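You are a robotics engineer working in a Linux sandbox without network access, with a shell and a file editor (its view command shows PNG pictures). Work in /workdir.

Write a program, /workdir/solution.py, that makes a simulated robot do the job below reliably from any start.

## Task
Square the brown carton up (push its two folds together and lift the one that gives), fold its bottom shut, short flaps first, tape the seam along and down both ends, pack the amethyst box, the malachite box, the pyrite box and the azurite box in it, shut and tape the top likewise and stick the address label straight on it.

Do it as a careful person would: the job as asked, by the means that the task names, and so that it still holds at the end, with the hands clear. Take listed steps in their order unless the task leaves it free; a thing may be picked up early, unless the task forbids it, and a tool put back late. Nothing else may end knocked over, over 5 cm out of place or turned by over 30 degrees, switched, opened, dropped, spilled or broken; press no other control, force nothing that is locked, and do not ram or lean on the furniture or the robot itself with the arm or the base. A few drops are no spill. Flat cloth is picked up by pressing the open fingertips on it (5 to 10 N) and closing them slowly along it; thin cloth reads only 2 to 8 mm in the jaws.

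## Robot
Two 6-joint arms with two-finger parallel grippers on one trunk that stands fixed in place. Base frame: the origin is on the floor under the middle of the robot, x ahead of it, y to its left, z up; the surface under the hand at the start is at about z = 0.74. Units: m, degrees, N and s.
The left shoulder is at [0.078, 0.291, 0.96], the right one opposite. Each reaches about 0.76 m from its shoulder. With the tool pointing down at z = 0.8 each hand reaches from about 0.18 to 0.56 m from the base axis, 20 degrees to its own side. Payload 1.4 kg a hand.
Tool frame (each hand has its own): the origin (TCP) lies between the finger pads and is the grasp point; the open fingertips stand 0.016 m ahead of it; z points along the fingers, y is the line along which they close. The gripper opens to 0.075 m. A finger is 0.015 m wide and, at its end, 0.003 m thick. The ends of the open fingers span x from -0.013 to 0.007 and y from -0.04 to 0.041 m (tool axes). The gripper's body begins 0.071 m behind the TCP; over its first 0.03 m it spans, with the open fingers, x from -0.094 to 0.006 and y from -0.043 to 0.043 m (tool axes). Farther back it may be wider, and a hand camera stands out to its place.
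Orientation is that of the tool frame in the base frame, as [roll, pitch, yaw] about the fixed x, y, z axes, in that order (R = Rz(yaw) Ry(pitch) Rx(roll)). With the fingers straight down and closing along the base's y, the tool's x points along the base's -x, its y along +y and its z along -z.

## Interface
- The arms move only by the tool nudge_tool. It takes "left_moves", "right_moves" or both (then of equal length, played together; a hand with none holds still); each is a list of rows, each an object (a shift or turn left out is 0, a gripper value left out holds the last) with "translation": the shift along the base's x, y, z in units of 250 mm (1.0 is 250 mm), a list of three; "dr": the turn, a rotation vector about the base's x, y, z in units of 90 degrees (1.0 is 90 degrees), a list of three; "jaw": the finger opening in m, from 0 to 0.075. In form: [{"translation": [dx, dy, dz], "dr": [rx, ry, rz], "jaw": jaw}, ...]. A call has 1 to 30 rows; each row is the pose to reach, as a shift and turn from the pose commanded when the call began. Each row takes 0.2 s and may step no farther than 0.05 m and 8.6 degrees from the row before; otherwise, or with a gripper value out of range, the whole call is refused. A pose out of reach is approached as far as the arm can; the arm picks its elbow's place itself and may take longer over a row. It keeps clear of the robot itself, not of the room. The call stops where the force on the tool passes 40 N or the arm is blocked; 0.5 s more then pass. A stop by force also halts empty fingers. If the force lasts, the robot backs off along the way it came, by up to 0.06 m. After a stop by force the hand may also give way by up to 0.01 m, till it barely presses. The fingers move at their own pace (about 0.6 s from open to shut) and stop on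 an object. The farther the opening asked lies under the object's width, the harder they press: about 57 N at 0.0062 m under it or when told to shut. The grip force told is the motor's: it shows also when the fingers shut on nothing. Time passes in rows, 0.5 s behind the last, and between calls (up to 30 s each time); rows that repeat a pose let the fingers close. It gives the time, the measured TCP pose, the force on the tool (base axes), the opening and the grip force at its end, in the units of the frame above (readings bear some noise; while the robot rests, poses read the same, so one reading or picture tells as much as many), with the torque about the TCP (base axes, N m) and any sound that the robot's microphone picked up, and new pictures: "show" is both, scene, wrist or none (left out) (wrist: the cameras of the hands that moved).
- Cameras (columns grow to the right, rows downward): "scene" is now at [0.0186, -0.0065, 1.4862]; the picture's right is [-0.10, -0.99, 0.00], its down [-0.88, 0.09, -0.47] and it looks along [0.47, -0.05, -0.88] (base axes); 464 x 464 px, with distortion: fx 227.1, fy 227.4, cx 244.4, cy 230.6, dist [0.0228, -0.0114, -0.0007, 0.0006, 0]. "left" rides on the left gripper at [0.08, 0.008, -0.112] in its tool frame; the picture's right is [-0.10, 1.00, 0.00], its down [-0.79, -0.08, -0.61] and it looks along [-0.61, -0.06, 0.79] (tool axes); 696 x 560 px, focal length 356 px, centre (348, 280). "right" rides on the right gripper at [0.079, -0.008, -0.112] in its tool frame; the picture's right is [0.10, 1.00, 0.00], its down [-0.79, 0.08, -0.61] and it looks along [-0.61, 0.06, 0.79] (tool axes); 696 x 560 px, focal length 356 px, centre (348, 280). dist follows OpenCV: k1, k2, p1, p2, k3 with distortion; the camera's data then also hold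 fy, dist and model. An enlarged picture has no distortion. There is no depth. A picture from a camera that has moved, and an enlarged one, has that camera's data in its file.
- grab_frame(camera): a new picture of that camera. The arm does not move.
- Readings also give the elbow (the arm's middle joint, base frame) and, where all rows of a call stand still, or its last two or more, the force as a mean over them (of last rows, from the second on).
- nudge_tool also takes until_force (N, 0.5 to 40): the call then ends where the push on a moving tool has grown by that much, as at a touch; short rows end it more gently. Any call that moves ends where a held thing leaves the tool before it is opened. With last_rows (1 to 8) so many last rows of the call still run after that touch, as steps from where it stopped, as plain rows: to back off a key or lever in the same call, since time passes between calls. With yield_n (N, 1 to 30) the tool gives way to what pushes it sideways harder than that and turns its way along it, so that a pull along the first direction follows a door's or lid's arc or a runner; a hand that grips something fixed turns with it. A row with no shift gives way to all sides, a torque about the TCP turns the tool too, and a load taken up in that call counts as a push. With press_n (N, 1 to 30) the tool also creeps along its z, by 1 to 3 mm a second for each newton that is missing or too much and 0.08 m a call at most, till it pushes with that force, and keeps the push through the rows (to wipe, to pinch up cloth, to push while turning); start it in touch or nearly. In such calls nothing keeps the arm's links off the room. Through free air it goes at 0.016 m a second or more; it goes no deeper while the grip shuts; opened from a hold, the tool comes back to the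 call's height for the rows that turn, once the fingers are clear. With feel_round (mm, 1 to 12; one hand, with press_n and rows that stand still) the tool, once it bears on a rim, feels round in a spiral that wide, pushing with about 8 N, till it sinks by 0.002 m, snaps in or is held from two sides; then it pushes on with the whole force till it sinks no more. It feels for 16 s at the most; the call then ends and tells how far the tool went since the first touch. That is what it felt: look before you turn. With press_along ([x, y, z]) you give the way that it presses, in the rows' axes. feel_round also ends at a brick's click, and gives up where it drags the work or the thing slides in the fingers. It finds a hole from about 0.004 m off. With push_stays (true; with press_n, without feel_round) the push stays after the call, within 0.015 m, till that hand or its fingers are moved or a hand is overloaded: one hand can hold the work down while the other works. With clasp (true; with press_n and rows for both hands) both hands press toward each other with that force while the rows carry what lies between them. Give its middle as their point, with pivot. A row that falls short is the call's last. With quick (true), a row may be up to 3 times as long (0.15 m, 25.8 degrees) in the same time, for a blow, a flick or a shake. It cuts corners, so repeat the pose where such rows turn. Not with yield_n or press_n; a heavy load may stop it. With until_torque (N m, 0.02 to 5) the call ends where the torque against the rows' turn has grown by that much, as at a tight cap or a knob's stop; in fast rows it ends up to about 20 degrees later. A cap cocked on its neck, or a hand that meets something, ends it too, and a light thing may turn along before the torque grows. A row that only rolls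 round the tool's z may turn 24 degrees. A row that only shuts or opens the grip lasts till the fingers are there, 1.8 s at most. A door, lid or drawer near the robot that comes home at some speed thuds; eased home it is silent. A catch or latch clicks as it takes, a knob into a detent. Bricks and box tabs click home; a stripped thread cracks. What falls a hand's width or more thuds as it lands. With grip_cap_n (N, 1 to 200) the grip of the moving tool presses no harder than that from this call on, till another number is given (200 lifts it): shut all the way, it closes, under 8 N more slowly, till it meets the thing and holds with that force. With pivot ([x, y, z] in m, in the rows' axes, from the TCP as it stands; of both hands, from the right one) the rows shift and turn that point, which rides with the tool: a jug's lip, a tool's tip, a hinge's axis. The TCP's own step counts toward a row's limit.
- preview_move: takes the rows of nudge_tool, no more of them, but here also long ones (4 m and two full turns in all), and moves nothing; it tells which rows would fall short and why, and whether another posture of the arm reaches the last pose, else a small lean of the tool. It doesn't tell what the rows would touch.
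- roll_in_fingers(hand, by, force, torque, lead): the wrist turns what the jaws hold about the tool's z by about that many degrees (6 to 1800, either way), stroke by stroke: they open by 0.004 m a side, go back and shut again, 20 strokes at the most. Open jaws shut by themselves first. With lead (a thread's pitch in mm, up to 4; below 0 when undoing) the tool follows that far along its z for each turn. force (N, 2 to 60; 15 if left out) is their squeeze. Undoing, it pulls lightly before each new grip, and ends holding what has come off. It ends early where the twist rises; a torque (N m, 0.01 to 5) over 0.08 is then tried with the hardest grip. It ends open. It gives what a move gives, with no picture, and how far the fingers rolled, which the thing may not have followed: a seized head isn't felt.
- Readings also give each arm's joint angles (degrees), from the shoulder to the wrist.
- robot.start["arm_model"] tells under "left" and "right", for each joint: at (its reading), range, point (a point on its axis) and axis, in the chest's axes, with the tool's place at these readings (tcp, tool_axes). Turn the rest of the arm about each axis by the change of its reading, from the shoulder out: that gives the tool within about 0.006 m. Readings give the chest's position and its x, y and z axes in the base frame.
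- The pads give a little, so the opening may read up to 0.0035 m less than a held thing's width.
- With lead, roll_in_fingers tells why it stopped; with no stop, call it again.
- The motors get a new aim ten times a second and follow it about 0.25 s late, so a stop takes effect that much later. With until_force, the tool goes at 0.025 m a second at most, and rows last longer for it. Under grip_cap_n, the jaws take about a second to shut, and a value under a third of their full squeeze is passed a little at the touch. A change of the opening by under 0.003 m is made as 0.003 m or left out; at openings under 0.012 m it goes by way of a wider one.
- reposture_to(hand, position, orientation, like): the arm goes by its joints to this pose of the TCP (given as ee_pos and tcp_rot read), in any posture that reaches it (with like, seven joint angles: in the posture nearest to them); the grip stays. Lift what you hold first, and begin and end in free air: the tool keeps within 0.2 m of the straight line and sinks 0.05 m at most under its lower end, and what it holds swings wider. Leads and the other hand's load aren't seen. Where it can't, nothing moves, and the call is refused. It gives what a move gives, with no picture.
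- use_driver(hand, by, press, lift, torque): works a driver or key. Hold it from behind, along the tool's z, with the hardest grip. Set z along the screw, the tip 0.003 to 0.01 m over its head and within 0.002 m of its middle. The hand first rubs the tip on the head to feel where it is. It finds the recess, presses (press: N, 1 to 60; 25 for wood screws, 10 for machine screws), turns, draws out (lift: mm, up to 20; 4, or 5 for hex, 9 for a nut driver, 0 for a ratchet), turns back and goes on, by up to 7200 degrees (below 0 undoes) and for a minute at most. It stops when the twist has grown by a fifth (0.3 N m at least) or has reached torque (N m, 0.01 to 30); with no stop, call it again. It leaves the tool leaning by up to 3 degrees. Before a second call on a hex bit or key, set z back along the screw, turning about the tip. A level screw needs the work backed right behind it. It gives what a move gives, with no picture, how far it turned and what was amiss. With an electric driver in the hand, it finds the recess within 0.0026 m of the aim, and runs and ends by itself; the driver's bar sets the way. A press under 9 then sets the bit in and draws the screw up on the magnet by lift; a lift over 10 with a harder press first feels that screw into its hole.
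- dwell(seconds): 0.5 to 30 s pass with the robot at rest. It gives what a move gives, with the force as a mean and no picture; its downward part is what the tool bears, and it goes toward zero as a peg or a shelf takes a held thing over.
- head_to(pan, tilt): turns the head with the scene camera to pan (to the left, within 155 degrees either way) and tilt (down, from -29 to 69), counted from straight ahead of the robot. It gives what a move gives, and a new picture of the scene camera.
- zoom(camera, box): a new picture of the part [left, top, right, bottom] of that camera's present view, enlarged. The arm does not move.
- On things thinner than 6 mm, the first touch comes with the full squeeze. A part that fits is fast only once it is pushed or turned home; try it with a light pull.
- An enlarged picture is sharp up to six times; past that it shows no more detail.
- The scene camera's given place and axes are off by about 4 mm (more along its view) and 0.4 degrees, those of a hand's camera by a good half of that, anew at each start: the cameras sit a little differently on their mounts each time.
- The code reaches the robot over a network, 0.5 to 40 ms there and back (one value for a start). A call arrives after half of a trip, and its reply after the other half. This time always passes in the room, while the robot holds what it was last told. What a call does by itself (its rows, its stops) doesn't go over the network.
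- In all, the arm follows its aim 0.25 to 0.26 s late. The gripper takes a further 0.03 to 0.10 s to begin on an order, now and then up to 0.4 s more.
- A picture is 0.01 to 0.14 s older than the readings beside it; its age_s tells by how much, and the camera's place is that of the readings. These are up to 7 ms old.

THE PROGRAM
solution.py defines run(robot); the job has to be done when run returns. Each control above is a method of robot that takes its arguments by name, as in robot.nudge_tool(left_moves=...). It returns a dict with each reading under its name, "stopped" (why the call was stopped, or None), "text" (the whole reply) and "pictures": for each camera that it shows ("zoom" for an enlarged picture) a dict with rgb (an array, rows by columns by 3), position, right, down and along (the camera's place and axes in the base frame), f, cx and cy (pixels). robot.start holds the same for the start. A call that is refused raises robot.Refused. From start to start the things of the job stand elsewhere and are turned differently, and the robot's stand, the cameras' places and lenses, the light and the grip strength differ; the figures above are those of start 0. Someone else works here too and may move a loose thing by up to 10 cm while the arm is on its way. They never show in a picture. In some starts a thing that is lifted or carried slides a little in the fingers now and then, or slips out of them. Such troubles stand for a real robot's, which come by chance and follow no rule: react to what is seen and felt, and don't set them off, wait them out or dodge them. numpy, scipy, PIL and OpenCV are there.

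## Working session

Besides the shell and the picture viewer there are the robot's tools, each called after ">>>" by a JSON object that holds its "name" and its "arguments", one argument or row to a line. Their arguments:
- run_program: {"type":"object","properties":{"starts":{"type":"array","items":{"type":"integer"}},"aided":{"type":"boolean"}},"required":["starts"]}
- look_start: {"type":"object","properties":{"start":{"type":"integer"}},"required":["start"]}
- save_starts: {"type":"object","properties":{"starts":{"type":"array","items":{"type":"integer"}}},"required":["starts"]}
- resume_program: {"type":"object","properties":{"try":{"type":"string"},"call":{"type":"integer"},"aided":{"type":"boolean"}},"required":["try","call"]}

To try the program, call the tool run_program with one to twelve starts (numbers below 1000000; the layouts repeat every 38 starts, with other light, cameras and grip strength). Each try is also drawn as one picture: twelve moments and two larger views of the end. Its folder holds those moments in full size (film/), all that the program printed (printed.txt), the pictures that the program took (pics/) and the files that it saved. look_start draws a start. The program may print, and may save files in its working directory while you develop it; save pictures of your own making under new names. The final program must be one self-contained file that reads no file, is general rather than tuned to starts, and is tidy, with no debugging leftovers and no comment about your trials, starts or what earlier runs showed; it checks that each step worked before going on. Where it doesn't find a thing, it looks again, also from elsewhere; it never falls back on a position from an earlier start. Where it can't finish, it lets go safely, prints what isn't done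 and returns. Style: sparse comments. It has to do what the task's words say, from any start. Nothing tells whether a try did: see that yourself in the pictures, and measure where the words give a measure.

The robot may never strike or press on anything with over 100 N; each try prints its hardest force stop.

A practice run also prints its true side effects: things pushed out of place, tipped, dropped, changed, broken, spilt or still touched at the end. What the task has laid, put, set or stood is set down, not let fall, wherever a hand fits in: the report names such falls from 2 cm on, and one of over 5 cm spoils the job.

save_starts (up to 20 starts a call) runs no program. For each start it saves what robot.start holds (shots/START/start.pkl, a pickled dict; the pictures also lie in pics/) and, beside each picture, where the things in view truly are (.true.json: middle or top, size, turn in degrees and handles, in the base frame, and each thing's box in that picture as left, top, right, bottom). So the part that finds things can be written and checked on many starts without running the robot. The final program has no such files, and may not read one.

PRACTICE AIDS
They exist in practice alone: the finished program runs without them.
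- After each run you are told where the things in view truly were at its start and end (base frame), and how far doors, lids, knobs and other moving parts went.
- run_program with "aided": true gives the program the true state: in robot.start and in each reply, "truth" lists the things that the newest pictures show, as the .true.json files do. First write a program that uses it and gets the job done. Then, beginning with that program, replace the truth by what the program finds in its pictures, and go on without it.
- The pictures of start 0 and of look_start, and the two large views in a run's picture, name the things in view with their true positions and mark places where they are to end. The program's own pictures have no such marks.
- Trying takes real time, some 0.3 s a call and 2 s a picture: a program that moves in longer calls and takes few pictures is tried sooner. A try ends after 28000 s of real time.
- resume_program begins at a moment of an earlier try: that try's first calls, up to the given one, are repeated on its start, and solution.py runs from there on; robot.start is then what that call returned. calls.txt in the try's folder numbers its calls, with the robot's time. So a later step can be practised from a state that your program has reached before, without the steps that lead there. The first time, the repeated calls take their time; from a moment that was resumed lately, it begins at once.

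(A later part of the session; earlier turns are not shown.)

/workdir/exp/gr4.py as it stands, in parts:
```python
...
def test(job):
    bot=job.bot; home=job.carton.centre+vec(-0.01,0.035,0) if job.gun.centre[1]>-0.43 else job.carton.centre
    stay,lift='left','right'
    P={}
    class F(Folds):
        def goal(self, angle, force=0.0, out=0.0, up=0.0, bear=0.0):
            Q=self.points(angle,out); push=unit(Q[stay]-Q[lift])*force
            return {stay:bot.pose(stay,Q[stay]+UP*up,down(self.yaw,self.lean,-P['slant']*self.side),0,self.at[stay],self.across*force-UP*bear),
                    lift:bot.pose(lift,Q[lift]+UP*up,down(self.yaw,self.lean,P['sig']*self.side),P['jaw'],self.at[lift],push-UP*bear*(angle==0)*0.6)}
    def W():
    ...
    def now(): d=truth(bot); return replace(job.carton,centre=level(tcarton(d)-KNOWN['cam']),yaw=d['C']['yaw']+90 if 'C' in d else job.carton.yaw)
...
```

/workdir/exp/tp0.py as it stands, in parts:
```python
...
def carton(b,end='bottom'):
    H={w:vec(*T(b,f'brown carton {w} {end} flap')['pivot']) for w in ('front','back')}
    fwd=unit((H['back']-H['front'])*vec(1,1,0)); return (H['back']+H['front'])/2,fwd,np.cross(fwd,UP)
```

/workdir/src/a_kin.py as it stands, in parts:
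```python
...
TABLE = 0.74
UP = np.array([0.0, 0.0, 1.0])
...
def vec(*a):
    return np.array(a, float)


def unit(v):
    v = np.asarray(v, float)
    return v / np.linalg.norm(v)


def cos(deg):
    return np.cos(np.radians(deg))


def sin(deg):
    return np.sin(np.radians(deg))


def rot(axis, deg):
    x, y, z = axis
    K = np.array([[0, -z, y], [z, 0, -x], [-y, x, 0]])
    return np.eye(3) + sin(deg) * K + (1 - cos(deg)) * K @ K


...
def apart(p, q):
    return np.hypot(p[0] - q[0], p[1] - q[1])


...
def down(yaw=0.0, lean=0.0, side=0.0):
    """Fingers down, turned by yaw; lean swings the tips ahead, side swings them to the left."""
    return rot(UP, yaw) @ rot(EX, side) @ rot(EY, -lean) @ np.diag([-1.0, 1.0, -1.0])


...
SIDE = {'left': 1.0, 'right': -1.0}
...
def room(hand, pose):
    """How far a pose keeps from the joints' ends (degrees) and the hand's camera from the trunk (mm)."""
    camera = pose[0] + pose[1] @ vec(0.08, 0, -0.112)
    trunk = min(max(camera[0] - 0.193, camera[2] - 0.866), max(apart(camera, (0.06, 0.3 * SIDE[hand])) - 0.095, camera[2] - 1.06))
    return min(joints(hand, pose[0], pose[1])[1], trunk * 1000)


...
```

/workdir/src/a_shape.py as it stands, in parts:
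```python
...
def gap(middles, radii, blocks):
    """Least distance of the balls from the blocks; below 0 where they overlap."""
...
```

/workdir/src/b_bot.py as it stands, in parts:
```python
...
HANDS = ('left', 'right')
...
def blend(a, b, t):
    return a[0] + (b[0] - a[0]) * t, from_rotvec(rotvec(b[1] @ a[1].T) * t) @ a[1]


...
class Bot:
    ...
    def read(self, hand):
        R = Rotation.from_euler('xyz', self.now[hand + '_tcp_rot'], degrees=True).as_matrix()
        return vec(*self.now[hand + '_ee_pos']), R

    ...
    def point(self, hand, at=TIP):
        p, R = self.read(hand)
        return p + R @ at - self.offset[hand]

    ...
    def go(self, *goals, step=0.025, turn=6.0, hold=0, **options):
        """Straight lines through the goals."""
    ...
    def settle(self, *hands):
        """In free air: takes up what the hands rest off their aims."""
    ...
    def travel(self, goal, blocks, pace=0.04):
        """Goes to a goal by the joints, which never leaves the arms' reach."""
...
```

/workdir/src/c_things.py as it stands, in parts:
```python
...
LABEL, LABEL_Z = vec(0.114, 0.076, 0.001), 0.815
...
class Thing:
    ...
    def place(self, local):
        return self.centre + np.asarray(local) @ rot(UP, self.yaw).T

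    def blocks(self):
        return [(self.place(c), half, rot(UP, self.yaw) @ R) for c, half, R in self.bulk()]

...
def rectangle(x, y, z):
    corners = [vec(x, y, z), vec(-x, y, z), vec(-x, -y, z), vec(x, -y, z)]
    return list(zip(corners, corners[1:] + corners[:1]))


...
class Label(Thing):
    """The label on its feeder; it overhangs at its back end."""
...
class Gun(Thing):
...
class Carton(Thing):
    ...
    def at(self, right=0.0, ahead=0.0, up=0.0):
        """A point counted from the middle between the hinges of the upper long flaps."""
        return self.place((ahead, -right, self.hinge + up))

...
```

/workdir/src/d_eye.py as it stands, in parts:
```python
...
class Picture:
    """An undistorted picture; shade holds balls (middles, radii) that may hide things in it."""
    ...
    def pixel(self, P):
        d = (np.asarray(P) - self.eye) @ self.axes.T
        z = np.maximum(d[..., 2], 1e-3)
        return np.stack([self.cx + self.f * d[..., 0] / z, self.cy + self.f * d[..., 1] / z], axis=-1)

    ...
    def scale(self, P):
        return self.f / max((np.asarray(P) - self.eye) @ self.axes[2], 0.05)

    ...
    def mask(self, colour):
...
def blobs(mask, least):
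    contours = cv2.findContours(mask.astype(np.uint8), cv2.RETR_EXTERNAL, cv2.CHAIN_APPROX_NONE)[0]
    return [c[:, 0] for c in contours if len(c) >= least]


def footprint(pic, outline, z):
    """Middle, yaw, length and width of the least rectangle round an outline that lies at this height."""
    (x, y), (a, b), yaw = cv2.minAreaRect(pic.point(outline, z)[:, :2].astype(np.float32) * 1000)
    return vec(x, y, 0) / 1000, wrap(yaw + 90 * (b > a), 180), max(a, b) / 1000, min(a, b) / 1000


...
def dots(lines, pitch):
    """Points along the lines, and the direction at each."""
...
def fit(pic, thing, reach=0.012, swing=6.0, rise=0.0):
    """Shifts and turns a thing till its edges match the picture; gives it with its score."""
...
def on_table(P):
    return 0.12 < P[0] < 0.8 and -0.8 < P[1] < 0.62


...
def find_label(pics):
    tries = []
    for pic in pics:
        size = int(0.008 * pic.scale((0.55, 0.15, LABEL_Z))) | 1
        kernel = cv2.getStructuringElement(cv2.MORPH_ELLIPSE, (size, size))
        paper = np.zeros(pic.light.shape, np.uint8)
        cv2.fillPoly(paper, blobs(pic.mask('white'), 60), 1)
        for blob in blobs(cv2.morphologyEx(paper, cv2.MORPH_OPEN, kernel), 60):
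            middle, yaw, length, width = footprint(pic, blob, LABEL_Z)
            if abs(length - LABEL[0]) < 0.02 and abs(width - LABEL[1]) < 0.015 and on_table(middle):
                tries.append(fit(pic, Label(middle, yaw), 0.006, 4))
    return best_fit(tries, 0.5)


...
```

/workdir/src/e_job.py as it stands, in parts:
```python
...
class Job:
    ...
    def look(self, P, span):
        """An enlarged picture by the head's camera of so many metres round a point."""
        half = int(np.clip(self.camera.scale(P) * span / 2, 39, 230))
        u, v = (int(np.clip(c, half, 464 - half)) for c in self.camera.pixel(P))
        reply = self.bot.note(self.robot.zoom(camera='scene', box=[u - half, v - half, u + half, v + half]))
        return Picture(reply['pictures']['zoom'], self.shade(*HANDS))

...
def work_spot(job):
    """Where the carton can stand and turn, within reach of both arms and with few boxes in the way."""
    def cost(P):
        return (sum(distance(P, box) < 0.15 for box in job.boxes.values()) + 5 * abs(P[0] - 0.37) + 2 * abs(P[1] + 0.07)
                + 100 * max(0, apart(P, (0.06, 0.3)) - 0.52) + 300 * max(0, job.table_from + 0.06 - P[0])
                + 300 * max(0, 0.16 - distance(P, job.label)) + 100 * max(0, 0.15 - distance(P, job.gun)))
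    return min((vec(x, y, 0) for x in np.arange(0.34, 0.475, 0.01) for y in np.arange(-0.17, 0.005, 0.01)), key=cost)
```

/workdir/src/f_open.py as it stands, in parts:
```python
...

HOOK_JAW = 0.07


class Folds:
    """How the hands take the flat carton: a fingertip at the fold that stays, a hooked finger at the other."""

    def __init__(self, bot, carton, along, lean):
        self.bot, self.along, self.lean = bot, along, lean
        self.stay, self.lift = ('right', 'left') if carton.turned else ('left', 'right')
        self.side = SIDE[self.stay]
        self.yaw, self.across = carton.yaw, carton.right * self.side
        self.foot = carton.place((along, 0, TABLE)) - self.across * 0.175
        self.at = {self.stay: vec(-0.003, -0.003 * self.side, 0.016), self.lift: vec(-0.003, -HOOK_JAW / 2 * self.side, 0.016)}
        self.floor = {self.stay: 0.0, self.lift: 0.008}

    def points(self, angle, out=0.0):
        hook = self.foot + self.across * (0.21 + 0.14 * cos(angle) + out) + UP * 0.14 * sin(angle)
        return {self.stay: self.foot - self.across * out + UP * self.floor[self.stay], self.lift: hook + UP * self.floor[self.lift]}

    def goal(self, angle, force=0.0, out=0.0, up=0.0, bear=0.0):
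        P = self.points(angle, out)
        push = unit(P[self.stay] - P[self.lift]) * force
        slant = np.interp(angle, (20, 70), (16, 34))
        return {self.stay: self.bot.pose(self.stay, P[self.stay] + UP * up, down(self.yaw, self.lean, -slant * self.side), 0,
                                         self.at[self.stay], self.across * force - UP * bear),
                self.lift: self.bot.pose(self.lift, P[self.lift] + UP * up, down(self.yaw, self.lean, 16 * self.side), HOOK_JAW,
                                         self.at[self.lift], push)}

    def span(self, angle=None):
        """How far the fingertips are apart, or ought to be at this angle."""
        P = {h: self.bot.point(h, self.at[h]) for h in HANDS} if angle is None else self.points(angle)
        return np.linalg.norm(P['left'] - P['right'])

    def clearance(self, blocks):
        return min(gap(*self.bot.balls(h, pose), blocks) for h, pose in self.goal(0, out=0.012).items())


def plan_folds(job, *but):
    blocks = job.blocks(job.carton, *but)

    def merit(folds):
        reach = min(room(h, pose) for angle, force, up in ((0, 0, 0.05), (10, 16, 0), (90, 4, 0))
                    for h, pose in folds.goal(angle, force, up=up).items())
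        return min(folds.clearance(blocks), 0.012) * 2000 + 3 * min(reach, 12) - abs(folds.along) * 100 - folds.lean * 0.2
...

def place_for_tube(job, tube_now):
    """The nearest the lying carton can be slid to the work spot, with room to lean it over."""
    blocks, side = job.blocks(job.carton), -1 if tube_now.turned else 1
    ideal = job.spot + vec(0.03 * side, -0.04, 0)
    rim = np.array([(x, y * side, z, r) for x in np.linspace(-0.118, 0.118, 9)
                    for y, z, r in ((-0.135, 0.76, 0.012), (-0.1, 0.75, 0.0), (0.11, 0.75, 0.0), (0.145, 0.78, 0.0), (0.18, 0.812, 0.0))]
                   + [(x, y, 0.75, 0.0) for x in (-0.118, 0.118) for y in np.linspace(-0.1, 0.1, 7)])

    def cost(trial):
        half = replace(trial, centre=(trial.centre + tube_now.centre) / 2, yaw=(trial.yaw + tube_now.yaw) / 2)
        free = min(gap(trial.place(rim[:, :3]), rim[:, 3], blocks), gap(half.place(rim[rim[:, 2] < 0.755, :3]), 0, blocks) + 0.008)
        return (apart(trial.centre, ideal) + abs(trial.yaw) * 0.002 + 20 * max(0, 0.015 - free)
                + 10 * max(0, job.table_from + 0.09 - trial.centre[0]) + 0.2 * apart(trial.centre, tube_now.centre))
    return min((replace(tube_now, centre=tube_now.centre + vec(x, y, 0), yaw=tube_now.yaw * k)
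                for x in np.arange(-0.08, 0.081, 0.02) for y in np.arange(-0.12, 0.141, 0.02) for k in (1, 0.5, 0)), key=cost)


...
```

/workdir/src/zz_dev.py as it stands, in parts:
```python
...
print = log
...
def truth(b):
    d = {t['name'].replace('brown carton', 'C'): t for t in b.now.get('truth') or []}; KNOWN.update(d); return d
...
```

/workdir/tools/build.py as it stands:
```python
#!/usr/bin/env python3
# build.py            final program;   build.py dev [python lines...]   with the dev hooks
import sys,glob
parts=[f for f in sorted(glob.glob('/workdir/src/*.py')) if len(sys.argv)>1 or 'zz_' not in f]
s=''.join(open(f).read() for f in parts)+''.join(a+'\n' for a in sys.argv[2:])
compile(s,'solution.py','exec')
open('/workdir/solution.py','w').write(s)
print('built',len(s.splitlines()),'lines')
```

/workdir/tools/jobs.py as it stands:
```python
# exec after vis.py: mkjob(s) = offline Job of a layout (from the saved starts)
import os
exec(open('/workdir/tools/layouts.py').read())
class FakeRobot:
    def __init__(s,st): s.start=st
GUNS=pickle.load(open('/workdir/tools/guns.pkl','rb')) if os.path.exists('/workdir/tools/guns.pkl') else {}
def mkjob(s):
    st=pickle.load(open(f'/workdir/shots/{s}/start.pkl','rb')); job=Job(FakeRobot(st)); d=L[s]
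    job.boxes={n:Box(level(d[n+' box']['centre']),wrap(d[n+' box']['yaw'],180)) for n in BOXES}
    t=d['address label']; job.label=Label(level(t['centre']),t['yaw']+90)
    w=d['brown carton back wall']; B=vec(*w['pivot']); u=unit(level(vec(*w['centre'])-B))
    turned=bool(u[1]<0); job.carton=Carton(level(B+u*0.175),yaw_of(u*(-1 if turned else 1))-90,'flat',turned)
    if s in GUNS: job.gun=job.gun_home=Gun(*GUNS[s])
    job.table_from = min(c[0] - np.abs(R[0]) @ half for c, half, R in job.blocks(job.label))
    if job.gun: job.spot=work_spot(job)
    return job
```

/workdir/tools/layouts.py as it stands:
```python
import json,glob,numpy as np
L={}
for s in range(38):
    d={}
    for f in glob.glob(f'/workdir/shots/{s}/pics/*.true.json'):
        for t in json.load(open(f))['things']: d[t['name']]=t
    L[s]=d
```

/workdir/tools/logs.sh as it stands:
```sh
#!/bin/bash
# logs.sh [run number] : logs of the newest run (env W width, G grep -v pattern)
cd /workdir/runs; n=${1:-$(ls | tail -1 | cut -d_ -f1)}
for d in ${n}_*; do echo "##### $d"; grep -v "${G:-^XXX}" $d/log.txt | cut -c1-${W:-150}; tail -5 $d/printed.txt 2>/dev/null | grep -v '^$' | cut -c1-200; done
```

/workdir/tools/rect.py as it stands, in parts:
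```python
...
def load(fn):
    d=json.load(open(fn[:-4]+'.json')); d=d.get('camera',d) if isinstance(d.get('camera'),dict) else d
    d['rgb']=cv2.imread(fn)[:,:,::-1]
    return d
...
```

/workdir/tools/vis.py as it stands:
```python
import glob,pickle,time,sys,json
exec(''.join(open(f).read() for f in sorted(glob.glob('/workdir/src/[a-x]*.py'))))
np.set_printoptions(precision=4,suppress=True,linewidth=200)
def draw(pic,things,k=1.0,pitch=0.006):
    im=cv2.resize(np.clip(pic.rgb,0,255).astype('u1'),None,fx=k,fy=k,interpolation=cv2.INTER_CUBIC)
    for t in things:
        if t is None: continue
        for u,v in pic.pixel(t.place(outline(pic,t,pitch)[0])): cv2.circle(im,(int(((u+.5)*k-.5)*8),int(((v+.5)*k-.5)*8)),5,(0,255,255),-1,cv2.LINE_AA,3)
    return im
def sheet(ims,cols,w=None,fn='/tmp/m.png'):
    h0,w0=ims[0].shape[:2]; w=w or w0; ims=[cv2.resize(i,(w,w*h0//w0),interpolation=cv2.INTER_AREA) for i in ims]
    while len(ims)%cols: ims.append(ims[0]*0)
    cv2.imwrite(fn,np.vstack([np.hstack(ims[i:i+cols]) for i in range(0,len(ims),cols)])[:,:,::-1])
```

>>> {"name": "run_program", "arguments": {
  "starts": [4,28],
  "aided": true
}}

```text
start 4: the program ran to its end; ended at 7 s after 8 calls; force stops 0; side effects: none; picture: runs/074_start4/film.png
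truly, at the start (base frame, m): brown carton middle [0.43, -0.035, 0.742], turned -90.0 degrees; amethyst box middle [0.335, 0.172, 0.757], turned -85.0 degrees; brown carton inside top [0.387, -0.035, 0.813], turned -90.0 degrees; malachite box middle [0.328, 0.37, 0.757], turned -53.0 degrees; pyrite box middle [0.577, 0.111, 0.757], turned 16.0 degrees; azurite box middle [0.462, 0.319, 0.757], turned -9.0 degrees; address label middle [0.56, 0.22, 0.815], turned -90.0 degrees; brown carton left bottom flap middle [0.35, 0.0, 0.748], turned to 0.0 degrees (shut 90.0, open 0.0); brown carton front bottom flap middle [0.346, -0.035, 0.742], turned to 0.0 degrees (shut 90.0, open 0.0); brown carton left wall middle [0.429, 0.0, 0.748], turned to 2.0 degrees (shut 90.0, open 0.0); brown carton back bottom flap middle [0.346, -0.175, 0.751], turned to 0.0 degrees (shut 90.0, open 0.0); brown carton back wall middle [0.43, -0.175, 0.751], turned to 178.0 degrees (shut 90.0, open 0.0); brown carton left top flap middle [0.509, 0.0, 0.748], turned to 0.0 degrees (shut 90.0, open 0.0); brown carton front top flap middle [0.513, -0.035, 0.742], turned to 0.0 degrees (shut 90.0, open 0.0); label feeder middle [0.586, 0.22, 0.777], turned -90.0 degrees; brown carton back top flap middle [0.513, -0.175, 0.751], turned to 0.0 degrees (shut 90.0, open 0.0)
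truly, at the end (base frame, m): brown carton middle [0.43, -0.035, 0.742], turned -90.0 degrees; amethyst box middle [0.335, 0.172, 0.757], turned -85.0 degrees; brown carton inside top [0.387, -0.035, 0.813], turned -90.0 degrees; malachite box middle [0.328, 0.37, 0.757], turned -53.0 degrees; pyrite box middle [0.577, 0.111, 0.757], turned 16.0 degrees; azurite box middle [0.462, 0.319, 0.757], turned -9.0 degrees; address label middle [0.56, 0.22, 0.815], turned -90.0 degrees; brown carton right bottom flap middle [0.35, -0.21, 0.744], turned to -0.0 degrees (shut 90.0, open 0.0); red tape gun middle [0.464, -0.406, 0.769], turned 10.0 degrees; brown carton back bottom flap middle [0.346, -0.175, 0.751], turned to 0.0 degrees (shut 90.0, open 0.0); brown carton right wall middle [0.43, -0.21, 0.744], turned to 2.0 degrees (shut 90.0, open 0.0)
truly, parts that move: brown carton left bottom flap turns from 90 (shut) to 0 (open) degrees: 0 at the start, 0 to 0 on the way, 0 at the end; brown carton front bottom flap turns from 90 (shut) to 0 (open) degrees: 0 at the start, 0 to 0 on the way, 0 at the end; brown carton left wall turns from 90 (shut) to 0 (open) degrees: 2 at the start, 2 to 2 on the way, 2 at the end; brown carton back bottom flap turns from 90 (shut) to 0 (open) degrees: 0 at the start, 0 to 0 on the way, 0 at the end; brown carton back wall turns from 90 (shut) to 0 (open) degrees: 178 at the start, 178 to 178 on the way, 178 at the end; brown carton left top flap turns from 90 (shut) to 0 (open) degrees: 0 at the start, 0 to 0 on the way, 0 at the end; brown carton front top flap turns from 90 (shut) to 0 (open) degrees: 0 at the start, 0 to 0 on the way, 0 at the end; brown carton back top flap turns from 90 (shut) to 0 (open) degrees: 0 at the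 start, 0 to 0 on the way, 0 at the end

start 28: the program ran to its end; ended at 11 s after 17 calls; force stops 0; side effects: none; picture: runs/074_start28/film.png
truly, at the start (base frame, m): brown carton middle [0.453, -0.059, 0.742], turned -84.0 degrees; amethyst box middle [0.321, 0.277, 0.757], turned 36.0 degrees; brown carton inside top [0.411, -0.063, 0.813], turned -84.0 degrees; malachite box middle [0.312, 0.403, 0.757], turned 138.0 degrees; pyrite box middle [0.424, 0.183, 0.757], turned 146.0 degrees; azurite box middle [0.442, 0.3, 0.757], turned 0.0 degrees; address label middle [0.573, 0.256, 0.815], turned -111.0 degrees; brown carton left bottom flap middle [0.37, -0.032, 0.748], turned to 0.0 degrees (shut 90.0, open 0.0); brown carton front bottom flap middle [0.37, -0.068, 0.742], turned to 0.0 degrees (shut 90.0, open 0.0); brown carton left wall middle [0.449, -0.024, 0.748], turned to 2.0 degrees (shut 90.0, open 0.0); brown carton back bottom flap middle [0.385, -0.207, 0.751], turned to 0.0 degrees (shut 90.0, open 0.0); brown carton left top flap middle [0.529, -0.016, 0.748], turned to 0.0 degrees (shut 90.0, open 0.0); label feeder middle [0.597, 0.246, 0.777], turned -111.0 degrees; brown carton front top flap middle [0.537, -0.05, 0.742], turned to 0.0 degrees (shut 90.0, open 0.0); brown carton back wall middle [0.468, -0.198, 0.751], turned to 178.0 degrees (shut 90.0, open 0.0); brown carton back top flap middle [0.551, -0.189, 0.751], turned to 0.0 degrees (shut 90.0, open 0.0)
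truly, at the end (base frame, m): brown carton middle [0.453, -0.059, 0.742], turned -84.0 degrees; amethyst box middle [0.321, 0.277, 0.757], turned 36.0 degrees; brown carton inside top [0.411, -0.063, 0.813], turned -84.0 degrees; malachite box middle [0.312, 0.403, 0.757], turned 138.0 degrees; pyrite box middle [0.424, 0.183, 0.757], turned 146.0 degrees; azurite box middle [0.442, 0.3, 0.757], turned 0.0 degrees; address label middle [0.573, 0.256, 0.815], turned -111.0 degrees; brown carton right bottom flap middle [0.392, -0.241, 0.744], turned to -0.0 degrees (shut 90.0, open 0.0); brown carton back bottom flap middle [0.385, -0.207, 0.751], turned to 0.0 degrees (shut 90.0, open 0.0); red tape gun middle [0.503, -0.367, 0.769], turned 7.0 degrees
truly, parts that move: brown carton left bottom flap turns from 90 (shut) to 0 (open) degrees: 0 at the start, 0 to 0 on the way, 0 at the end; brown carton front bottom flap turns from 90 (shut) to 0 (open) degrees: 0 at the start, 0 to 0 on the way, 0 at the end; brown carton left wall turns from 90 (shut) to 0 (open) degrees: 2 at the start, 2 to 2 on the way, 2 at the end; brown carton back bottom flap turns from 90 (shut) to 0 (open) degrees: 0 at the start, 0 to 0 on the way, 0 at the end; brown carton left top flap turns from 90 (shut) to 0 (open) degrees: 0 at the start, 0 to 0 on the way, 0 at the end; brown carton front top flap turns from 90 (shut) to 0 (open) degrees: 0 at the start, 0 to 0 on the way, 0 at the end; brown carton back wall turns from 90 (shut) to 0 (open) degrees: 178 at the start, 178 to 178 on the way, 178 at the end; brown carton back top flap turns from 90 (shut) to 0 (open) degrees: 0 at the start, 0 to 0 on the way, 0 at the end
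```

```bash
cd /workdir && tools/logs.sh
```

```text
##### 074_start28
== 0 survey t=0.0
  TROUBLE not found: label
FAILED Trouble('not found: label')
 y-84 t0 W? B?/?/?/0 T?/?/?/?
##### 074_start4
== 0 survey t=0.0
  cam [3 -3] flat [424 -102] 1 False spot [370 -70] edge 0.29 gun [458 -404] 11
== 1 test t=5.7
FAILED Traceback (most recent call last):
  File "solution.py", line 1297, in run
    try: DO(job, step)
         ~~^^^^^^^^^^^
  File "solution.py", line 1309, in DO
    try: return step(job)
                ~~~~^^^^^
  File "solution.py", line 1347, in test
    P.update(slant=slant,sig=sig,jaw=jaw); job.carton=now()
                                                      ~~~^^
  File "solution.py", line 1344, in now
    def now(): d=truth(bot); return replace(job.carton,centre=level(tcarton(d)-KNOWN['cam']),yaw=d['C']['yaw']+90 if 'C' in d else job.carton.yaw)
                                                                    ~~~~~~~~~~^~~~~~~~~~~~~
TypeError: unsupported operand type(s) for -: 'NoneType' and 'float'

 y-90 t0 W? B?/?/?/0 T?/?/?/?
```

```bash
cd /workdir && cat > /tmp/a.py <<'E'
exec(open('/workdir/tools/vis.py').read())
ims=[]
for f in sorted(glob.glob('/workdir/runs/074_start28/looks/*.pkl'))[:6]:
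    d=pickle.load(open(f,'rb')); p=Picture(d['data'],d['shade']); ims.append(draw(p,[Label(vec(0.573,0.256,0),-21)]))
sheet(ims,3,400)
E
python3 /tmp/a.py
```

```text
(no output)
```

View /tmp/m.png

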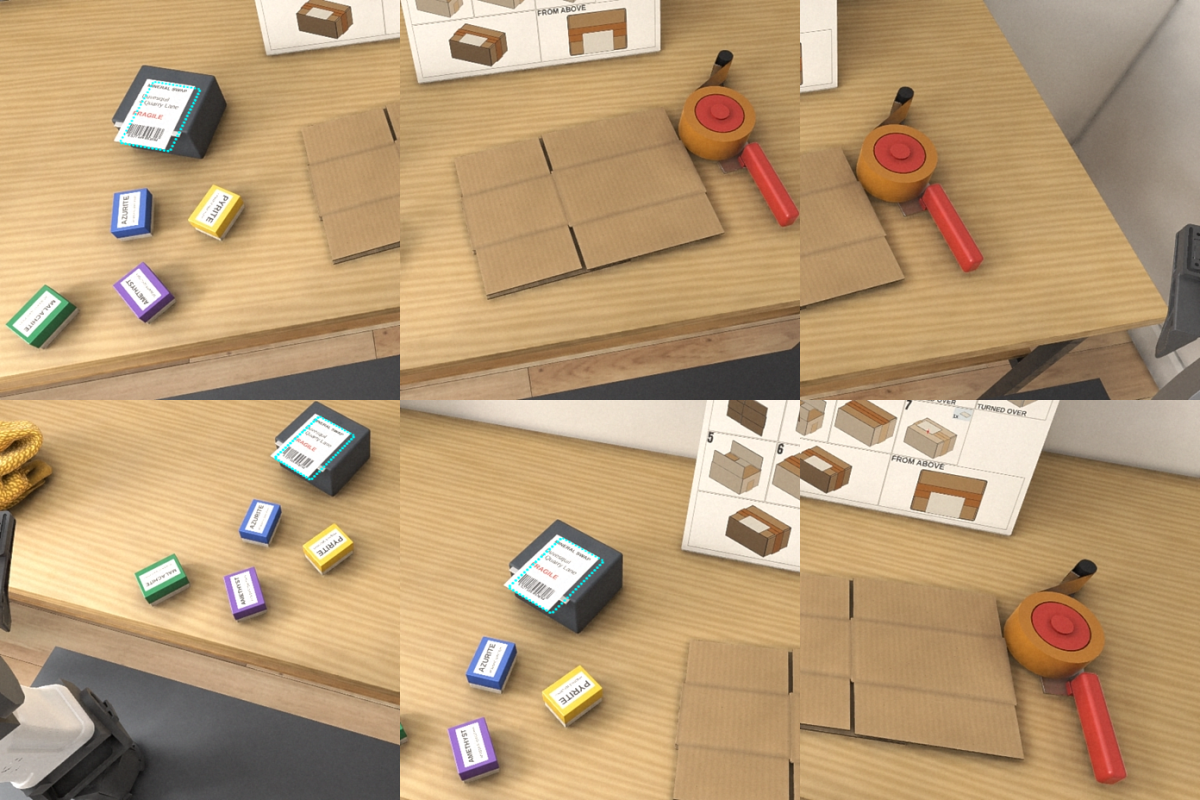

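```bash
cd /workdir && cat > /tmp/a.py <<'E'
exec(open('/workdir/tools/vis.py').read())
ims=[]
for f in [sorted(glob.glob('/workdir/runs/074_start28/looks/*.pkl'))[i] for i in (0,3,4)]:
    d=pickle.load(open(f,'rb')); pic=Picture(d['data'],d['shade'])
    size = int(0.008 * pic.scale((0.55, 0.15, LABEL_Z))) | 1
    kernel = cv2.getStructuringElement(cv2.MORPH_ELLIPSE, (size, size))
    paper = np.zeros(pic.light.shape, np.uint8)
    cv2.fillPoly(paper, blobs(pic.mask('white'), 60), 1)
    op=cv2.morphologyEx(paper, cv2.MORPH_OPEN, kernel)
    for blob in blobs(op, 60):
        m,y,l,w=footprint(pic, blob, LABEL_Z)
        if l>0.06: print(m,round(y),round(l,3),round(w,3),fit(pic,Label(m,y),0.006,4)[1])
    u,v=pic.pixel(vec(0.573,0.256,0.815)).astype(int); print(pic.red[v-20:v+20:8,u-15],pic.yellow[v-20:v+20:8,u-15],pic.light[v-20:v+20:8,u-15])
    ims.append(np.dstack([pic.mask('white')*255,op*255,op*0]).astype('u1'))
sheet(ims,3,300)
E
python3 /tmp/a.py
```

```text
[0.5793 0.2644 0.    ] -21 0.118 0.101 0.8485831502591205
[ 0.7116 -0.0003  0.    ] 80 0.244 0.121 0.4548986468734622
[0.0274 0.0116 0.0089 0.027  0.0054] [0.0298 0.0271 0.0183 0.0214 0.0165] [0.1867 0.3    0.3912 0.3715 0.3346]
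[0.0708 0.4292 0.    ] -23 0.111 0.101 0.6252686230850326
[0.5764 0.2632 0.    ] -21 0.117 0.1 0.874464393625241
[0.01   0.0097 0.2634 0.0093 0.0325] [0.0353 0.0308 0.0626 0.0336 0.047 ] [ 0.3406  0.3489  0.0036  0.3493 -0.1318]
[0.5764 0.2636 0.    ] -21 0.117 0.1 0.8698920071819473
[0.7828 0.2589 0.    ] -75 0.7 0.396 0.18805585877671255
[ 0.0046 -0.0013  0.1722  0.0001  0.0108] [0.0178 0.005  0.0309 0.0065 0.0099] [0.3372 0.4094 0.1777 0.4095 0.1358]
```

View /tmp/m.png

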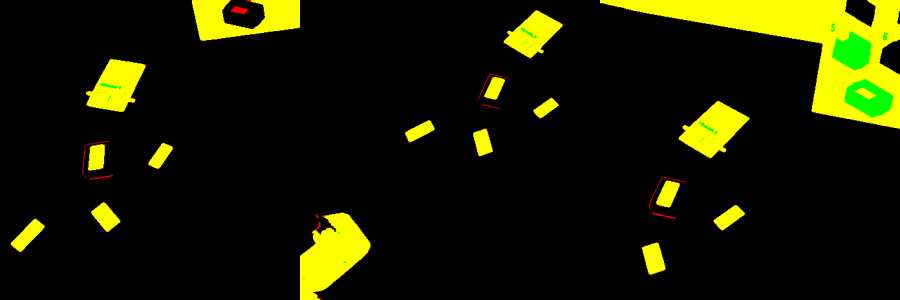

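```bash
cd /workdir && python3 - <<'E'
s=open('src/d_eye.py').read()
s=s.replace("size = int(0.008 * pic.scale((0.55, 0.15, LABEL_Z))) | 1","size = int(0.018 * pic.scale((0.55, 0.15, LABEL_Z))) | 1")
s=s.replace("abs(width - LABEL[1]) < 0.015 and on_table(middle):\n                tries.append(fit(pic, Label(middle, yaw), 0.006, 4))","abs(width - LABEL[1]) < 0.03 and on_table(middle):\n                tries.append(fit(pic, Label(middle, yaw), 0.012, 6))")
open('src/d_eye.py','w').write(s)
s=open('exp/gr4.py').read()
s=s.replace("def now(): d=truth(bot); return","def now():\n        job.look((0.42,-0.1,0.76),0.7); d=truth(bot); return")
s=s.replace("home=job.carton.centre+vec(-0.01,0.035,0) if job.gun.centre[1]>-0.43 else job.carton.centre","home=vec(0.40,job.gun.centre[1]+0.33,0)")
open('exp/gr4.py','w').write(s)
E
python3 tools/build.py dev "$(cat exp/gr4.py)"
```

```text
built 1365 lines
```

>>> {"name": "run_program", "arguments": {
  "starts": [4,25],
  "aided": true
}}

```text
start 4: the program ran to its end; ended at 7 s after 9 calls; force stops 0; side effects: none; picture: runs/075_start4/film.png
truly, at the start (base frame, m): brown carton middle [0.43, -0.035, 0.742], turned -90.0 degrees; amethyst box middle [0.335, 0.172, 0.757], turned -85.0 degrees; brown carton inside top [0.387, -0.035, 0.813], turned -90.0 degrees; malachite box middle [0.328, 0.37, 0.757], turned -53.0 degrees; pyrite box middle [0.577, 0.111, 0.757], turned 16.0 degrees; azurite box middle [0.462, 0.319, 0.757], turned -9.0 degrees; address label middle [0.56, 0.22, 0.815], turned -90.0 degrees; brown carton left bottom flap middle [0.35, 0.0, 0.748], turned to 0.0 degrees (shut 90.0, open 0.0); brown carton front bottom flap middle [0.346, -0.035, 0.742], turned to 0.0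 degrees (shut 90.0, open 0.0); brown carton left wall middle [0.429, 0.0, 0.748], turned to 2.0 degrees (shut 90.0, open 0.0); brown carton back bottom flap middle [0.346, -0.175, 0.751], turned to 0.0 degrees (shut 90.0, open 0.0); brown carton back wall middle [0.43, -0.175, 0.751], turned to 178.0 degrees (shut 90.0, open 0.0); brown carton left top flap middle [0.509, 0.0, 0.748], turned to 0.0 degrees (shut 90.0, open 0.0); brown carton front top flap middle [0.513, -0.035, 0.742], turned to 0.0 degrees (shut 90.0, open 0.0); label feeder middle [0.586, 0.22, 0.777], turned -90.0 degrees; brown carton back top flap middle [0.513, -0.175, 0.751], turned to 0.0 degrees (shut 90.0, open 0.0)
truly, at the end (base frame, m): brown carton middle [0.43, -0.035, 0.742], turned -90.0 degrees; amethyst box middle [0.335, 0.172, 0.757], turned -85.0 degrees; brown carton inside top [0.387, -0.035, 0.813], turned -90.0 degrees; malachite box middle [0.328, 0.37, 0.757], turned -53.0 degrees; pyrite box middle [0.577, 0.111, 0.757], turned 16.0 degrees; azurite box middle [0.462, 0.319, 0.757], turned -9.0 degrees; address label middle [0.56, 0.22, 0.815], turned -90.0 degrees; brown carton right bottom flap middle [0.35, -0.21, 0.744], turned to -0.0 degrees (shut 90.0, open 0.0); red tape gun middle [0.464, -0.406, 0.769], turned 10.0 degrees; brown carton back bottom flap middle [0.346, -0.175, 0.751], turned to 0.0 degrees (shut 90.0, open 0.0); brown carton right wall middle [0.43, -0.21, 0.744], turned to 2.0 degrees (shut 90.0, open 0.0)
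truly, parts that move: brown carton left bottom flap turns from 90 (shut) to 0 (open) degrees: 0 at the start, 0 to 0 on the way, 0 at the end; brown carton front bottom flap turns from 90 (shut) to 0 (open) degrees: 0 at the start, 0 to 0 on the way, 0 at the end; brown carton left wall turns from 90 (shut) to 0 (open) degrees: 2 at the start, 2 to 2 on the way, 2 at the end; brown carton back bottom flap turns from 90 (shut) to 0 (open) degrees: 0 at the start, 0 to 0 on the way, 0 at the end; brown carton back wall turns from 90 (shut) to 0 (open) degrees: 178 at the start, 178 to 178 on the way, 178 at the end; brown carton left top flap turns from 90 (shut) to 0 (open) degrees: 0 at the start, 0 to 0 on the way, 0 at the end; brown carton front top flap turns from 90 (shut) to 0 (open) degrees: 0 at the start, 0 to 0 on the way, 0 at the end; brown carton back top flap turns from 90 (shut) to 0 (open) degrees: 0 at the start, 0 to 0 on the way, 0 at the end

start 25: the program ran to its end; ended at 112 s after 86 calls; force stops 1, the hardest at 40 N; side effects: none; picture: runs/075_start25/film.png
truly, at the start (base frame, m): brown carton middle [0.38, -0.085, 0.742], turned -90.0 degrees; amethyst box middle [0.243, 0.207, 0.757], turned -125.0 degrees; brown carton inside top [0.337, -0.085, 0.813], turned -90.0 degrees; malachite box middle [0.48, 0.277, 0.757], turned 17.0 degrees; pyrite box middle [0.351, 0.201, 0.757], turned 128.0 degrees; azurite box middle [0.358, 0.311, 0.757], turned 54.0 degrees; address label middle [0.51, 0.17, 0.815], turned -90.0 degrees; brown carton left bottom flap middle [0.3, -0.05, 0.748], turned to 0.0 degrees (shut 90.0, open 0.0); brown carton front bottom flap middle [0.296, -0.085, 0.742], turned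 to 0.0 degrees (shut 90.0, open 0.0); brown carton left wall middle [0.38, -0.05, 0.748], turned to 2.0 degrees (shut 90.0, open 0.0); brown carton left top flap middle [0.459, -0.05, 0.748], turned to 0.0 degrees (shut 90.0, open 0.0); brown carton back bottom flap middle [0.296, -0.225, 0.751], turned to 0.0 degrees (shut 90.0, open 0.0); brown carton front top flap middle [0.463, -0.085, 0.742], turned to 0.0 degrees (shut 90.0, open 0.0); brown carton back wall middle [0.38, -0.225, 0.751], turned to 178.0 degrees (shut 90.0, open 0.0); label feeder middle [0.536, 0.17, 0.777], turned -90.0 degrees; brown carton back top flap middle [0.463, -0.225, 0.751], turned to 0.0 degrees (shut 90.0, open 0.0)
truly, at the end (base frame, m): brown carton middle [0.394, -0.054, 0.742], turned -99.0 degrees; amethyst box middle [0.243, 0.207, 0.757], turned -125.0 degrees; brown carton inside top [0.353, -0.048, 0.813], turned -99.0 degrees; malachite box middle [0.48, 0.277, 0.757], turned 17.0 degrees; pyrite box middle [0.351, 0.201, 0.757], turned 128.0 degrees; azurite box middle [0.358, 0.311, 0.757], turned 54.0 degrees; address label middle [0.51, 0.17, 0.815], turned -90.0 degrees; brown carton left wall middle [0.4, -0.02, 0.748], turned to 2.0 degrees (shut 90.0, open 0.0); brown carton right wall middle [0.368, -0.228, 0.744], turned to 2.0 degrees (shut 90.0, open 0.0); brown carton left bottom flap middle [0.321, -0.008, 0.748], turned to 0.0 degrees (shut 90.0, open 0.0); brown carton right bottom flap middle [0.289, -0.215, 0.744], turned to 0.0 degrees (shut 90.0, open 0.0); brown carton back wall middle [0.373, -0.193, 0.751], turned to 178.0 degrees (shut 90.0, open 0.0); brown carton left top flap middle [0.479, -0.032, 0.748], turned to 0.0 degrees (shut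 90.0, open 0.0); brown carton right top flap middle [0.447, -0.24, 0.744], turned to 0.0 degrees (shut 90.0, open 0.0); brown carton back bottom flap middle [0.29, -0.18, 0.751], turned to 0.0 degrees (shut 90.0, open 0.0); brown carton front bottom flap middle [0.312, -0.042, 0.742], turned to 0.0 degrees (shut 90.0, open 0.0)
truly, parts that move: brown carton left bottom flap turns from 90 (shut) to 0 (open) degrees: 0 at the start, 0 to 0 on the way, 0 at the end; brown carton front bottom flap turns from 90 (shut) to 0 (open) degrees: 0 at the start, 0 to 0 on the way, 0 at the end; brown carton left wall turns from 90 (shut) to 0 (open) degrees: 2 at the start, 2 to 2 on the way, 2 at the end; brown carton left top flap turns from 90 (shut) to 0 (open) degrees: 0 at the start, 0 to 0 on the way, 0 at the end; brown carton back bottom flap turns from 90 (shut) to 0 (open) degrees: 0 at the start, 0 to 0 on the way, 0 at the end; brown carton front top flap turns from 90 (shut) to 0 (open) degrees: 0 at the start, 0 to 0 on the way, 0 at the end; brown carton back wall turns from 90 (shut) to 0 (open) degrees: 178 at the start, 178 to 178 on the way, 178 at the end; brown carton back top flap turns from 90 (shut) to 0 (open) degrees: 0 at the start, 0 to 0 on the way, 0 at the end
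```

```bash
cd /workdir && tools/logs.sh
```

```text
##### 075_start25
== 0 survey t=0.0
  cam [-15 1] flat [395 -157] 1 False spot [370 -70] edge 0.22 gun [429 -457] 11
== 1 test t=5.4
sl30 sg8 w0 b-1,18| 8:15,4,W2 SLIP
sl22 sg8 w0 b-1,9| 8:15,5,W2 SLIP
sl38 sg8 w0 b-1,35| 8:17,1,W2 SLIP
sl30 sg-8 w0 b-3,24| 8:9,2,W2 SLIP
sl30 sg16 w0 b-1,21| 8:17,1,W2 SLIP
  TROUBLE a move ended early: stopped in row 3 (left hand): the force on the tool passed its limit at 40 N (the readings are from after the stop); the
FAILED Trouble('a move ended early: stopped in row 3 (left hand): the force on the tool passed its limit at 40 N (the readings are from after the stop
C[384 -124 746] y-99 t0 W2 B0/?/0/0 T0/?/0/?
##### 075_start4
== 0 survey t=0.0
  cam [3 -3] flat [424 -102] 1 False spot [370 -70] edge 0.29 gun [459 -404] 11
== 1 test t=5.7
FAILED Traceback (most recent call last):
  File "solution.py", line 1297, in run
    try: DO(job, step)
         ~~^^^^^^^^^^^
  File "solution.py", line 1309, in DO
    try: return step(job)
                ~~~~^^^^^
  File "solution.py", line 1348, in test
    P.update(slant=slant,sig=sig,jaw=jaw); job.carton=now()
                                                      ~~~^^
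  File "solution.py", line 1345, in now
    job.look((0.42,-0.1,0.76),0.7); d=truth(bot); return replace(job.carton,centre=level(tcarton(d)-KNOWN['cam']),yaw=d['C']['yaw']+90 if 'C' in d els
                                                                                         ~~~~~~~~~~^~~~~~~~~~~~~
TypeError: unsupported operand type(s) for -: 'NoneType' and 'float'

 y-90 t0 W? B?/?/?/0 T?/?/?/?
```

```bash
cd /workdir && python3 - <<'E'
s=open('src/f_open.py').read()
a=s.index('HOOK_JAW = 0.07'); b=s.index('def place_for_tube')
new='''class Folds:
    """Closed fingertips at both folds of the flat carton: one at the fold that stays, one at the fold that gives."""
    slant, sig, jaw = 28, 8, 0.0

    def __init__(self, bot, carton, along):
        self.bot, self.carton, self.along = bot, carton, along
        self.stay, self.lift = ('right', 'left') if carton.turned else ('left', 'right')
        self.side = SIDE[self.stay]
        self.yaw, self.across = carton.yaw, carton.right * self.side
        self.foot = carton.place((along, 0, TABLE)) - self.across * 0.175
        self.at = {self.stay: vec(-0.003, -0.003 * self.side, 0.016), self.lift: vec(-0.003, (self.jaw / 2 + 0.003) * self.side, 0.016)}
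        self.floor = {self.stay: 0.002, self.lift: 0.002 + self.jaw / 2}

    def points(self, angle, out=0.0):
        fold = self.foot + self.across * (0.21 + 0.14 * cos(angle) + out) + UP * 0.14 * sin(angle)
        return {self.stay: self.foot - self.across * out + UP * self.floor[self.stay], self.lift: fold + UP * self.floor[self.lift]}

    def goal(self, angle, force=0.0, out=0.0, up=0.0, bear=0.0):
        P = self.points(angle, out)
        push = unit(P[self.stay] - P[self.lift]) * force - UP * bear * 0.6 * (angle == 0)
        return {self.stay: self.bot.pose(self.stay, P[self.stay] + UP * up, down(self.yaw, 0, -self.slant * self.side), 0,
                                         self.at[self.stay], self.across * force - UP * bear),
                self.lift: self.bot.pose(self.lift, P[self.lift] + UP * up, down(self.yaw, 0, self.sig * self.side), self.jaw,
                                         self.at[self.lift], push)}

    def span(self, angle=None):
        """How far the fingertips are apart, or ought to be at this angle."""
        P = {h: self.bot.point(h, self.at[h]) for h in HANDS} if angle is None else self.points(angle)
        return np.linalg.norm(P['left'] - P['right'])

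    def clearance(self, blocks):
        """Of the hands, and of the flat on its way to this place."""
        return min(gap(*self.bot.balls(h, pose), blocks) for h, pose in self.goal(0, out=0.02).items())

    def reach(self):
        return min(room(h, pose) for angle, force, up in ((0, 0, 0.04), (10, 18, 0), (92, 4, 0))
                   for h, pose in self.goal(angle, force, up=up).items())


def between(a, b, t):
    return replace(a, centre=a.centre + (b.centre - a.centre) * t, yaw=a.yaw + (b.yaw - a.yaw) * t)


def swept(flat, there):
    """Points on the rim of the flat carton while it slides there."""
    rim = dots(rectangle(0.118, 0.177, TABLE + 0.005), 0.025)[0]
    return np.vstack([between(flat, there, t).place(rim) for t in (0.35, 0.7, 1)])


def plan_folds(job):
    """Where the flat is best opened, and the boxes that are in the way there."""
    flat, fixed = job.carton, job.blocks(job.carton, *job.boxes.values())
    ideal = job.spot + vec(0.03, -0.04 + (0.07 if flat.turned else -0.07), 0)

    def rate(there, along):
        folds, rim = Folds(job.bot, there, along), swept(flat, there)
        balls = [job.bot.balls(h, pose) for h, pose in folds.goal(0, out=0.02).items()]
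        balls = np.vstack([m for m, _ in balls] + [rim]), np.concatenate([r for _, r in balls] + [np.full(len(rim), -0.008)])
        in_way = [name for name, box in job.boxes.items() if gap(*balls, box.blocks()) < 0.012]
        cost = (len(in_way) + 300 * max(0, 0.018 - gap(*balls, fixed)) + 0.3 * max(0, 10 - folds.reach())
                + 100 * max(0, job.table_from + 0.07 - min(there.centre[0], folds.foot[0] + 0.045))
                + 4 * apart(there.centre, ideal) + 0.01 * abs(there.yaw) + 3 * abs(along) + 0.3 * (there is not flat))
        return cost, folds, in_way
    places = [flat] + [replace(flat, centre=ideal + vec(x, y, 0), yaw=yaw) for x in np.arange(-0.08, 0.061, 0.02)
                       for y in np.arange(-0.1, 0.121, 0.02) for yaw in (-12, 0, 12)]
    return min((rate(there, along) for there in places for along in (-0.035, 0)), key=lambda r: r[0])[1:]


def on_flat(bot, flat, force=np.zeros(3), up=0.0):
    """Closed fingertips on top of the flat carton."""
    goal = {}
    for h, s in SIDE.items():
        P = flat.place((-0.03, 0.075 * s, TABLE + 0.013 + up))
        poses = [bot.pose(h, P, down(0, lean, -side * s), 0, vec(0, 0, 0.016), force) for lean, side in ((8, 22), (20, 28))]
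        goal[h] = blend(*poses, np.clip((apart(P, (0.06, 0.3 * s)) - 0.45) * 8, 0, 1)) + (0,)
    return goal


def slide_flat(job, there):
    bot, flat = job.bot, job.carton
    job.travel(on_flat(bot, flat, up=0.03))
    bot.settle(*HANDS)
    press = -UP * 4
    drag = press + (there.centre - flat.centre) / max(apart(there.centre, flat.centre), 0.02) * 3.5
    bot.go(on_flat(bot, flat), on_flat(bot, flat, press), step=0.008)
    bot.go(*[on_flat(bot, between(flat, there, t), drag) for t in np.linspace(0, 1, 5)], step=0.01)
    bot.go(on_flat(bot, there, press / 2), on_flat(bot, there), on_flat(bot, there, up=0.04), step=0.01)
    job.carton = there


'''
open('src/f_open.py','w').write(s[:a]+new+s[b:])
E
cat > /tmp/a.py <<'E'
exec(open('/workdir/tools/vis.py').read()); exec(open('/workdir/tools/jobs.py').read())
for s in range(38):
    job=mkjob(s); c=job.carton
    job.gun=Gun(c.centre+rot(UP,c.yaw)@vec(0.034,-0.301,0),c.yaw+10); job.spot=work_spot(job)
    t=time.time(); f,w=plan_folds(job); n=f.carton
    print(s,np.round(c.centre[:2]*100).astype(int),round(c.yaw),'->','stay' if n is c else (np.round(n.centre[:2]*100).astype(int).tolist(),n.yaw),f.along,w,f'c{f.clearance(job.blocks(c,*job.boxes.values()))*1000:.0f} r{f.reach():.0f} p{min(room(h,p) for k in (c,n) for h,p in on_flat(job.bot,k,up=0.04).items()):.0f}',f'{time.time()-t:.0f}s' if s==0 else '')
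E
python3 /tmp/a.py
```

```text
0 [ 36 -19] 8 -> ([33, -21], 0) 0 [] c22 r33 p25 5s
1 [ 46 -14] 7 -> ([40, -19], 0) 0 [] c32 r28 p54 
2 [51 -7] 3 -> ([43, -14], 0) 0 [] c27 r24 p50 
3 [ 42 -17] -11 -> ([40, -14], 0) 0 ['pyrite'] c30 r28 p54 
4 [ 43 -11] 0 -> ([38, -14], 0) -0.035 [] c26 r34 p49 
5 [ 40 -23] -25 -> ([42, -24], 0) 0 [] c22 r24 p50 
6 [ 32 -19] 9 -> ([32, -22], 0) -0.035 [] c24 r13 p24 
7 [ 46 -13] 14 -> ([36, -10], 0) 0 ['amethyst'] c75 r19 p40 
8 [ 46 -23] -38 -> ([42, -22], 0) 0 [] c25 r25 p26 
9 [ 40 -30] -3 -> ([35, -24], 0) 0 [] c22 r30 p18 
10 [ 44 -21] 7 -> ([40, -18], 0) 0 [] c35 r28 p50 
11 [ 38 -26] -1 -> ([34, -24], 0) -0.035 [] c33 r29 p19 
12 [ 37 -17] 20 -> ([36, -22], 0) 0 [] c43 r31 p27 
13 [ 34 -25] -22 -> ([38, -27], 0) 0 [] c20 r27 p34 
14 [ 49 -24] -5 -> ([40, -20], 0) 0 ['pyrite'] c44 r28 p30 
15 [ 43 -22] -10 -> ([38, -25], -12) -0.035 [] c22 r34 p45 
16 [ 42 -19] 21 -> ([40, -22], 0) 0 [] c22 r27 p52 
17 [32 -6] 23 -> ([32, -14], -12) 0 [] c29 r34 p31 
18 [ 43 -20] 0 -> ([38, -18], 0) 0 [] c26 r30 p50 
19 [ 39 -29] 12 -> ([40, -24], 0) 0 [] c27 r26 p33 
20 [ 44 -16] 1 -> ([36, -19], 12) -0.035 [] c21 r10 p26 
21 [ 47 -20] -8 -> ([39, -24], 0) -0.035 [] c23 r30 p51 
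22 [ 46 -17] 16 -> ([40, -24], 0) 0 [] c40 r26 p49 
23 [35 -6] 40 -> ([34, -20], 0) 0 [] c21 r32 p26 
24 [ 42 -20] 6 -> ([38, -22], 0) -0.035 [] c26 r31 p45 
25 [ 38 -16] 0 -> ([36, -18], -12) 0 [] c18 r35 p34 
26 [ 43 -12] -28 -> ([40, -14], 12) 0 [] c35 r24 p54 
27 [ 43 -16] 0 -> ([40, -18], 0) -0.035 [] c19 r31 p55 
28 [ 46 -13] 6 -> ([40, -18], 0) 0 [] c31 r28 p54 
29 [ 34 -23] -8 -> ([38, -24], 12) 0 ['amethyst'] c22 r25 p20 
30 [ 31 -18] 22 -> ([30, -24], -12) 0 [] c30 r33 p15 
31 [43 -8] 30 -> ([40, -18], 0) 0 [] c35 r28 p55 
32 [ 48 -21] -1 -> ([42, -20], 0) 0 [] c23 r25 p48 
33 [ 48 -16] -1 -> ([45, -18], 0) -0.035 [] c18 r26 p51 
34 [ 47 -29] 14 -> ([39, -20], 0) 0 [] c114 r29 p10 
35 [42 -8] 19 -> ([38, -16], 0) 0 [] c36 r30 p49 
36 [ 40 -14] 10 -> ([38, -16], 0) 0 [] c21 r30 p49 
37 [ 52 -19] 9 -> ([40, -18], 0) 0 [] c87 r28 p41 
```

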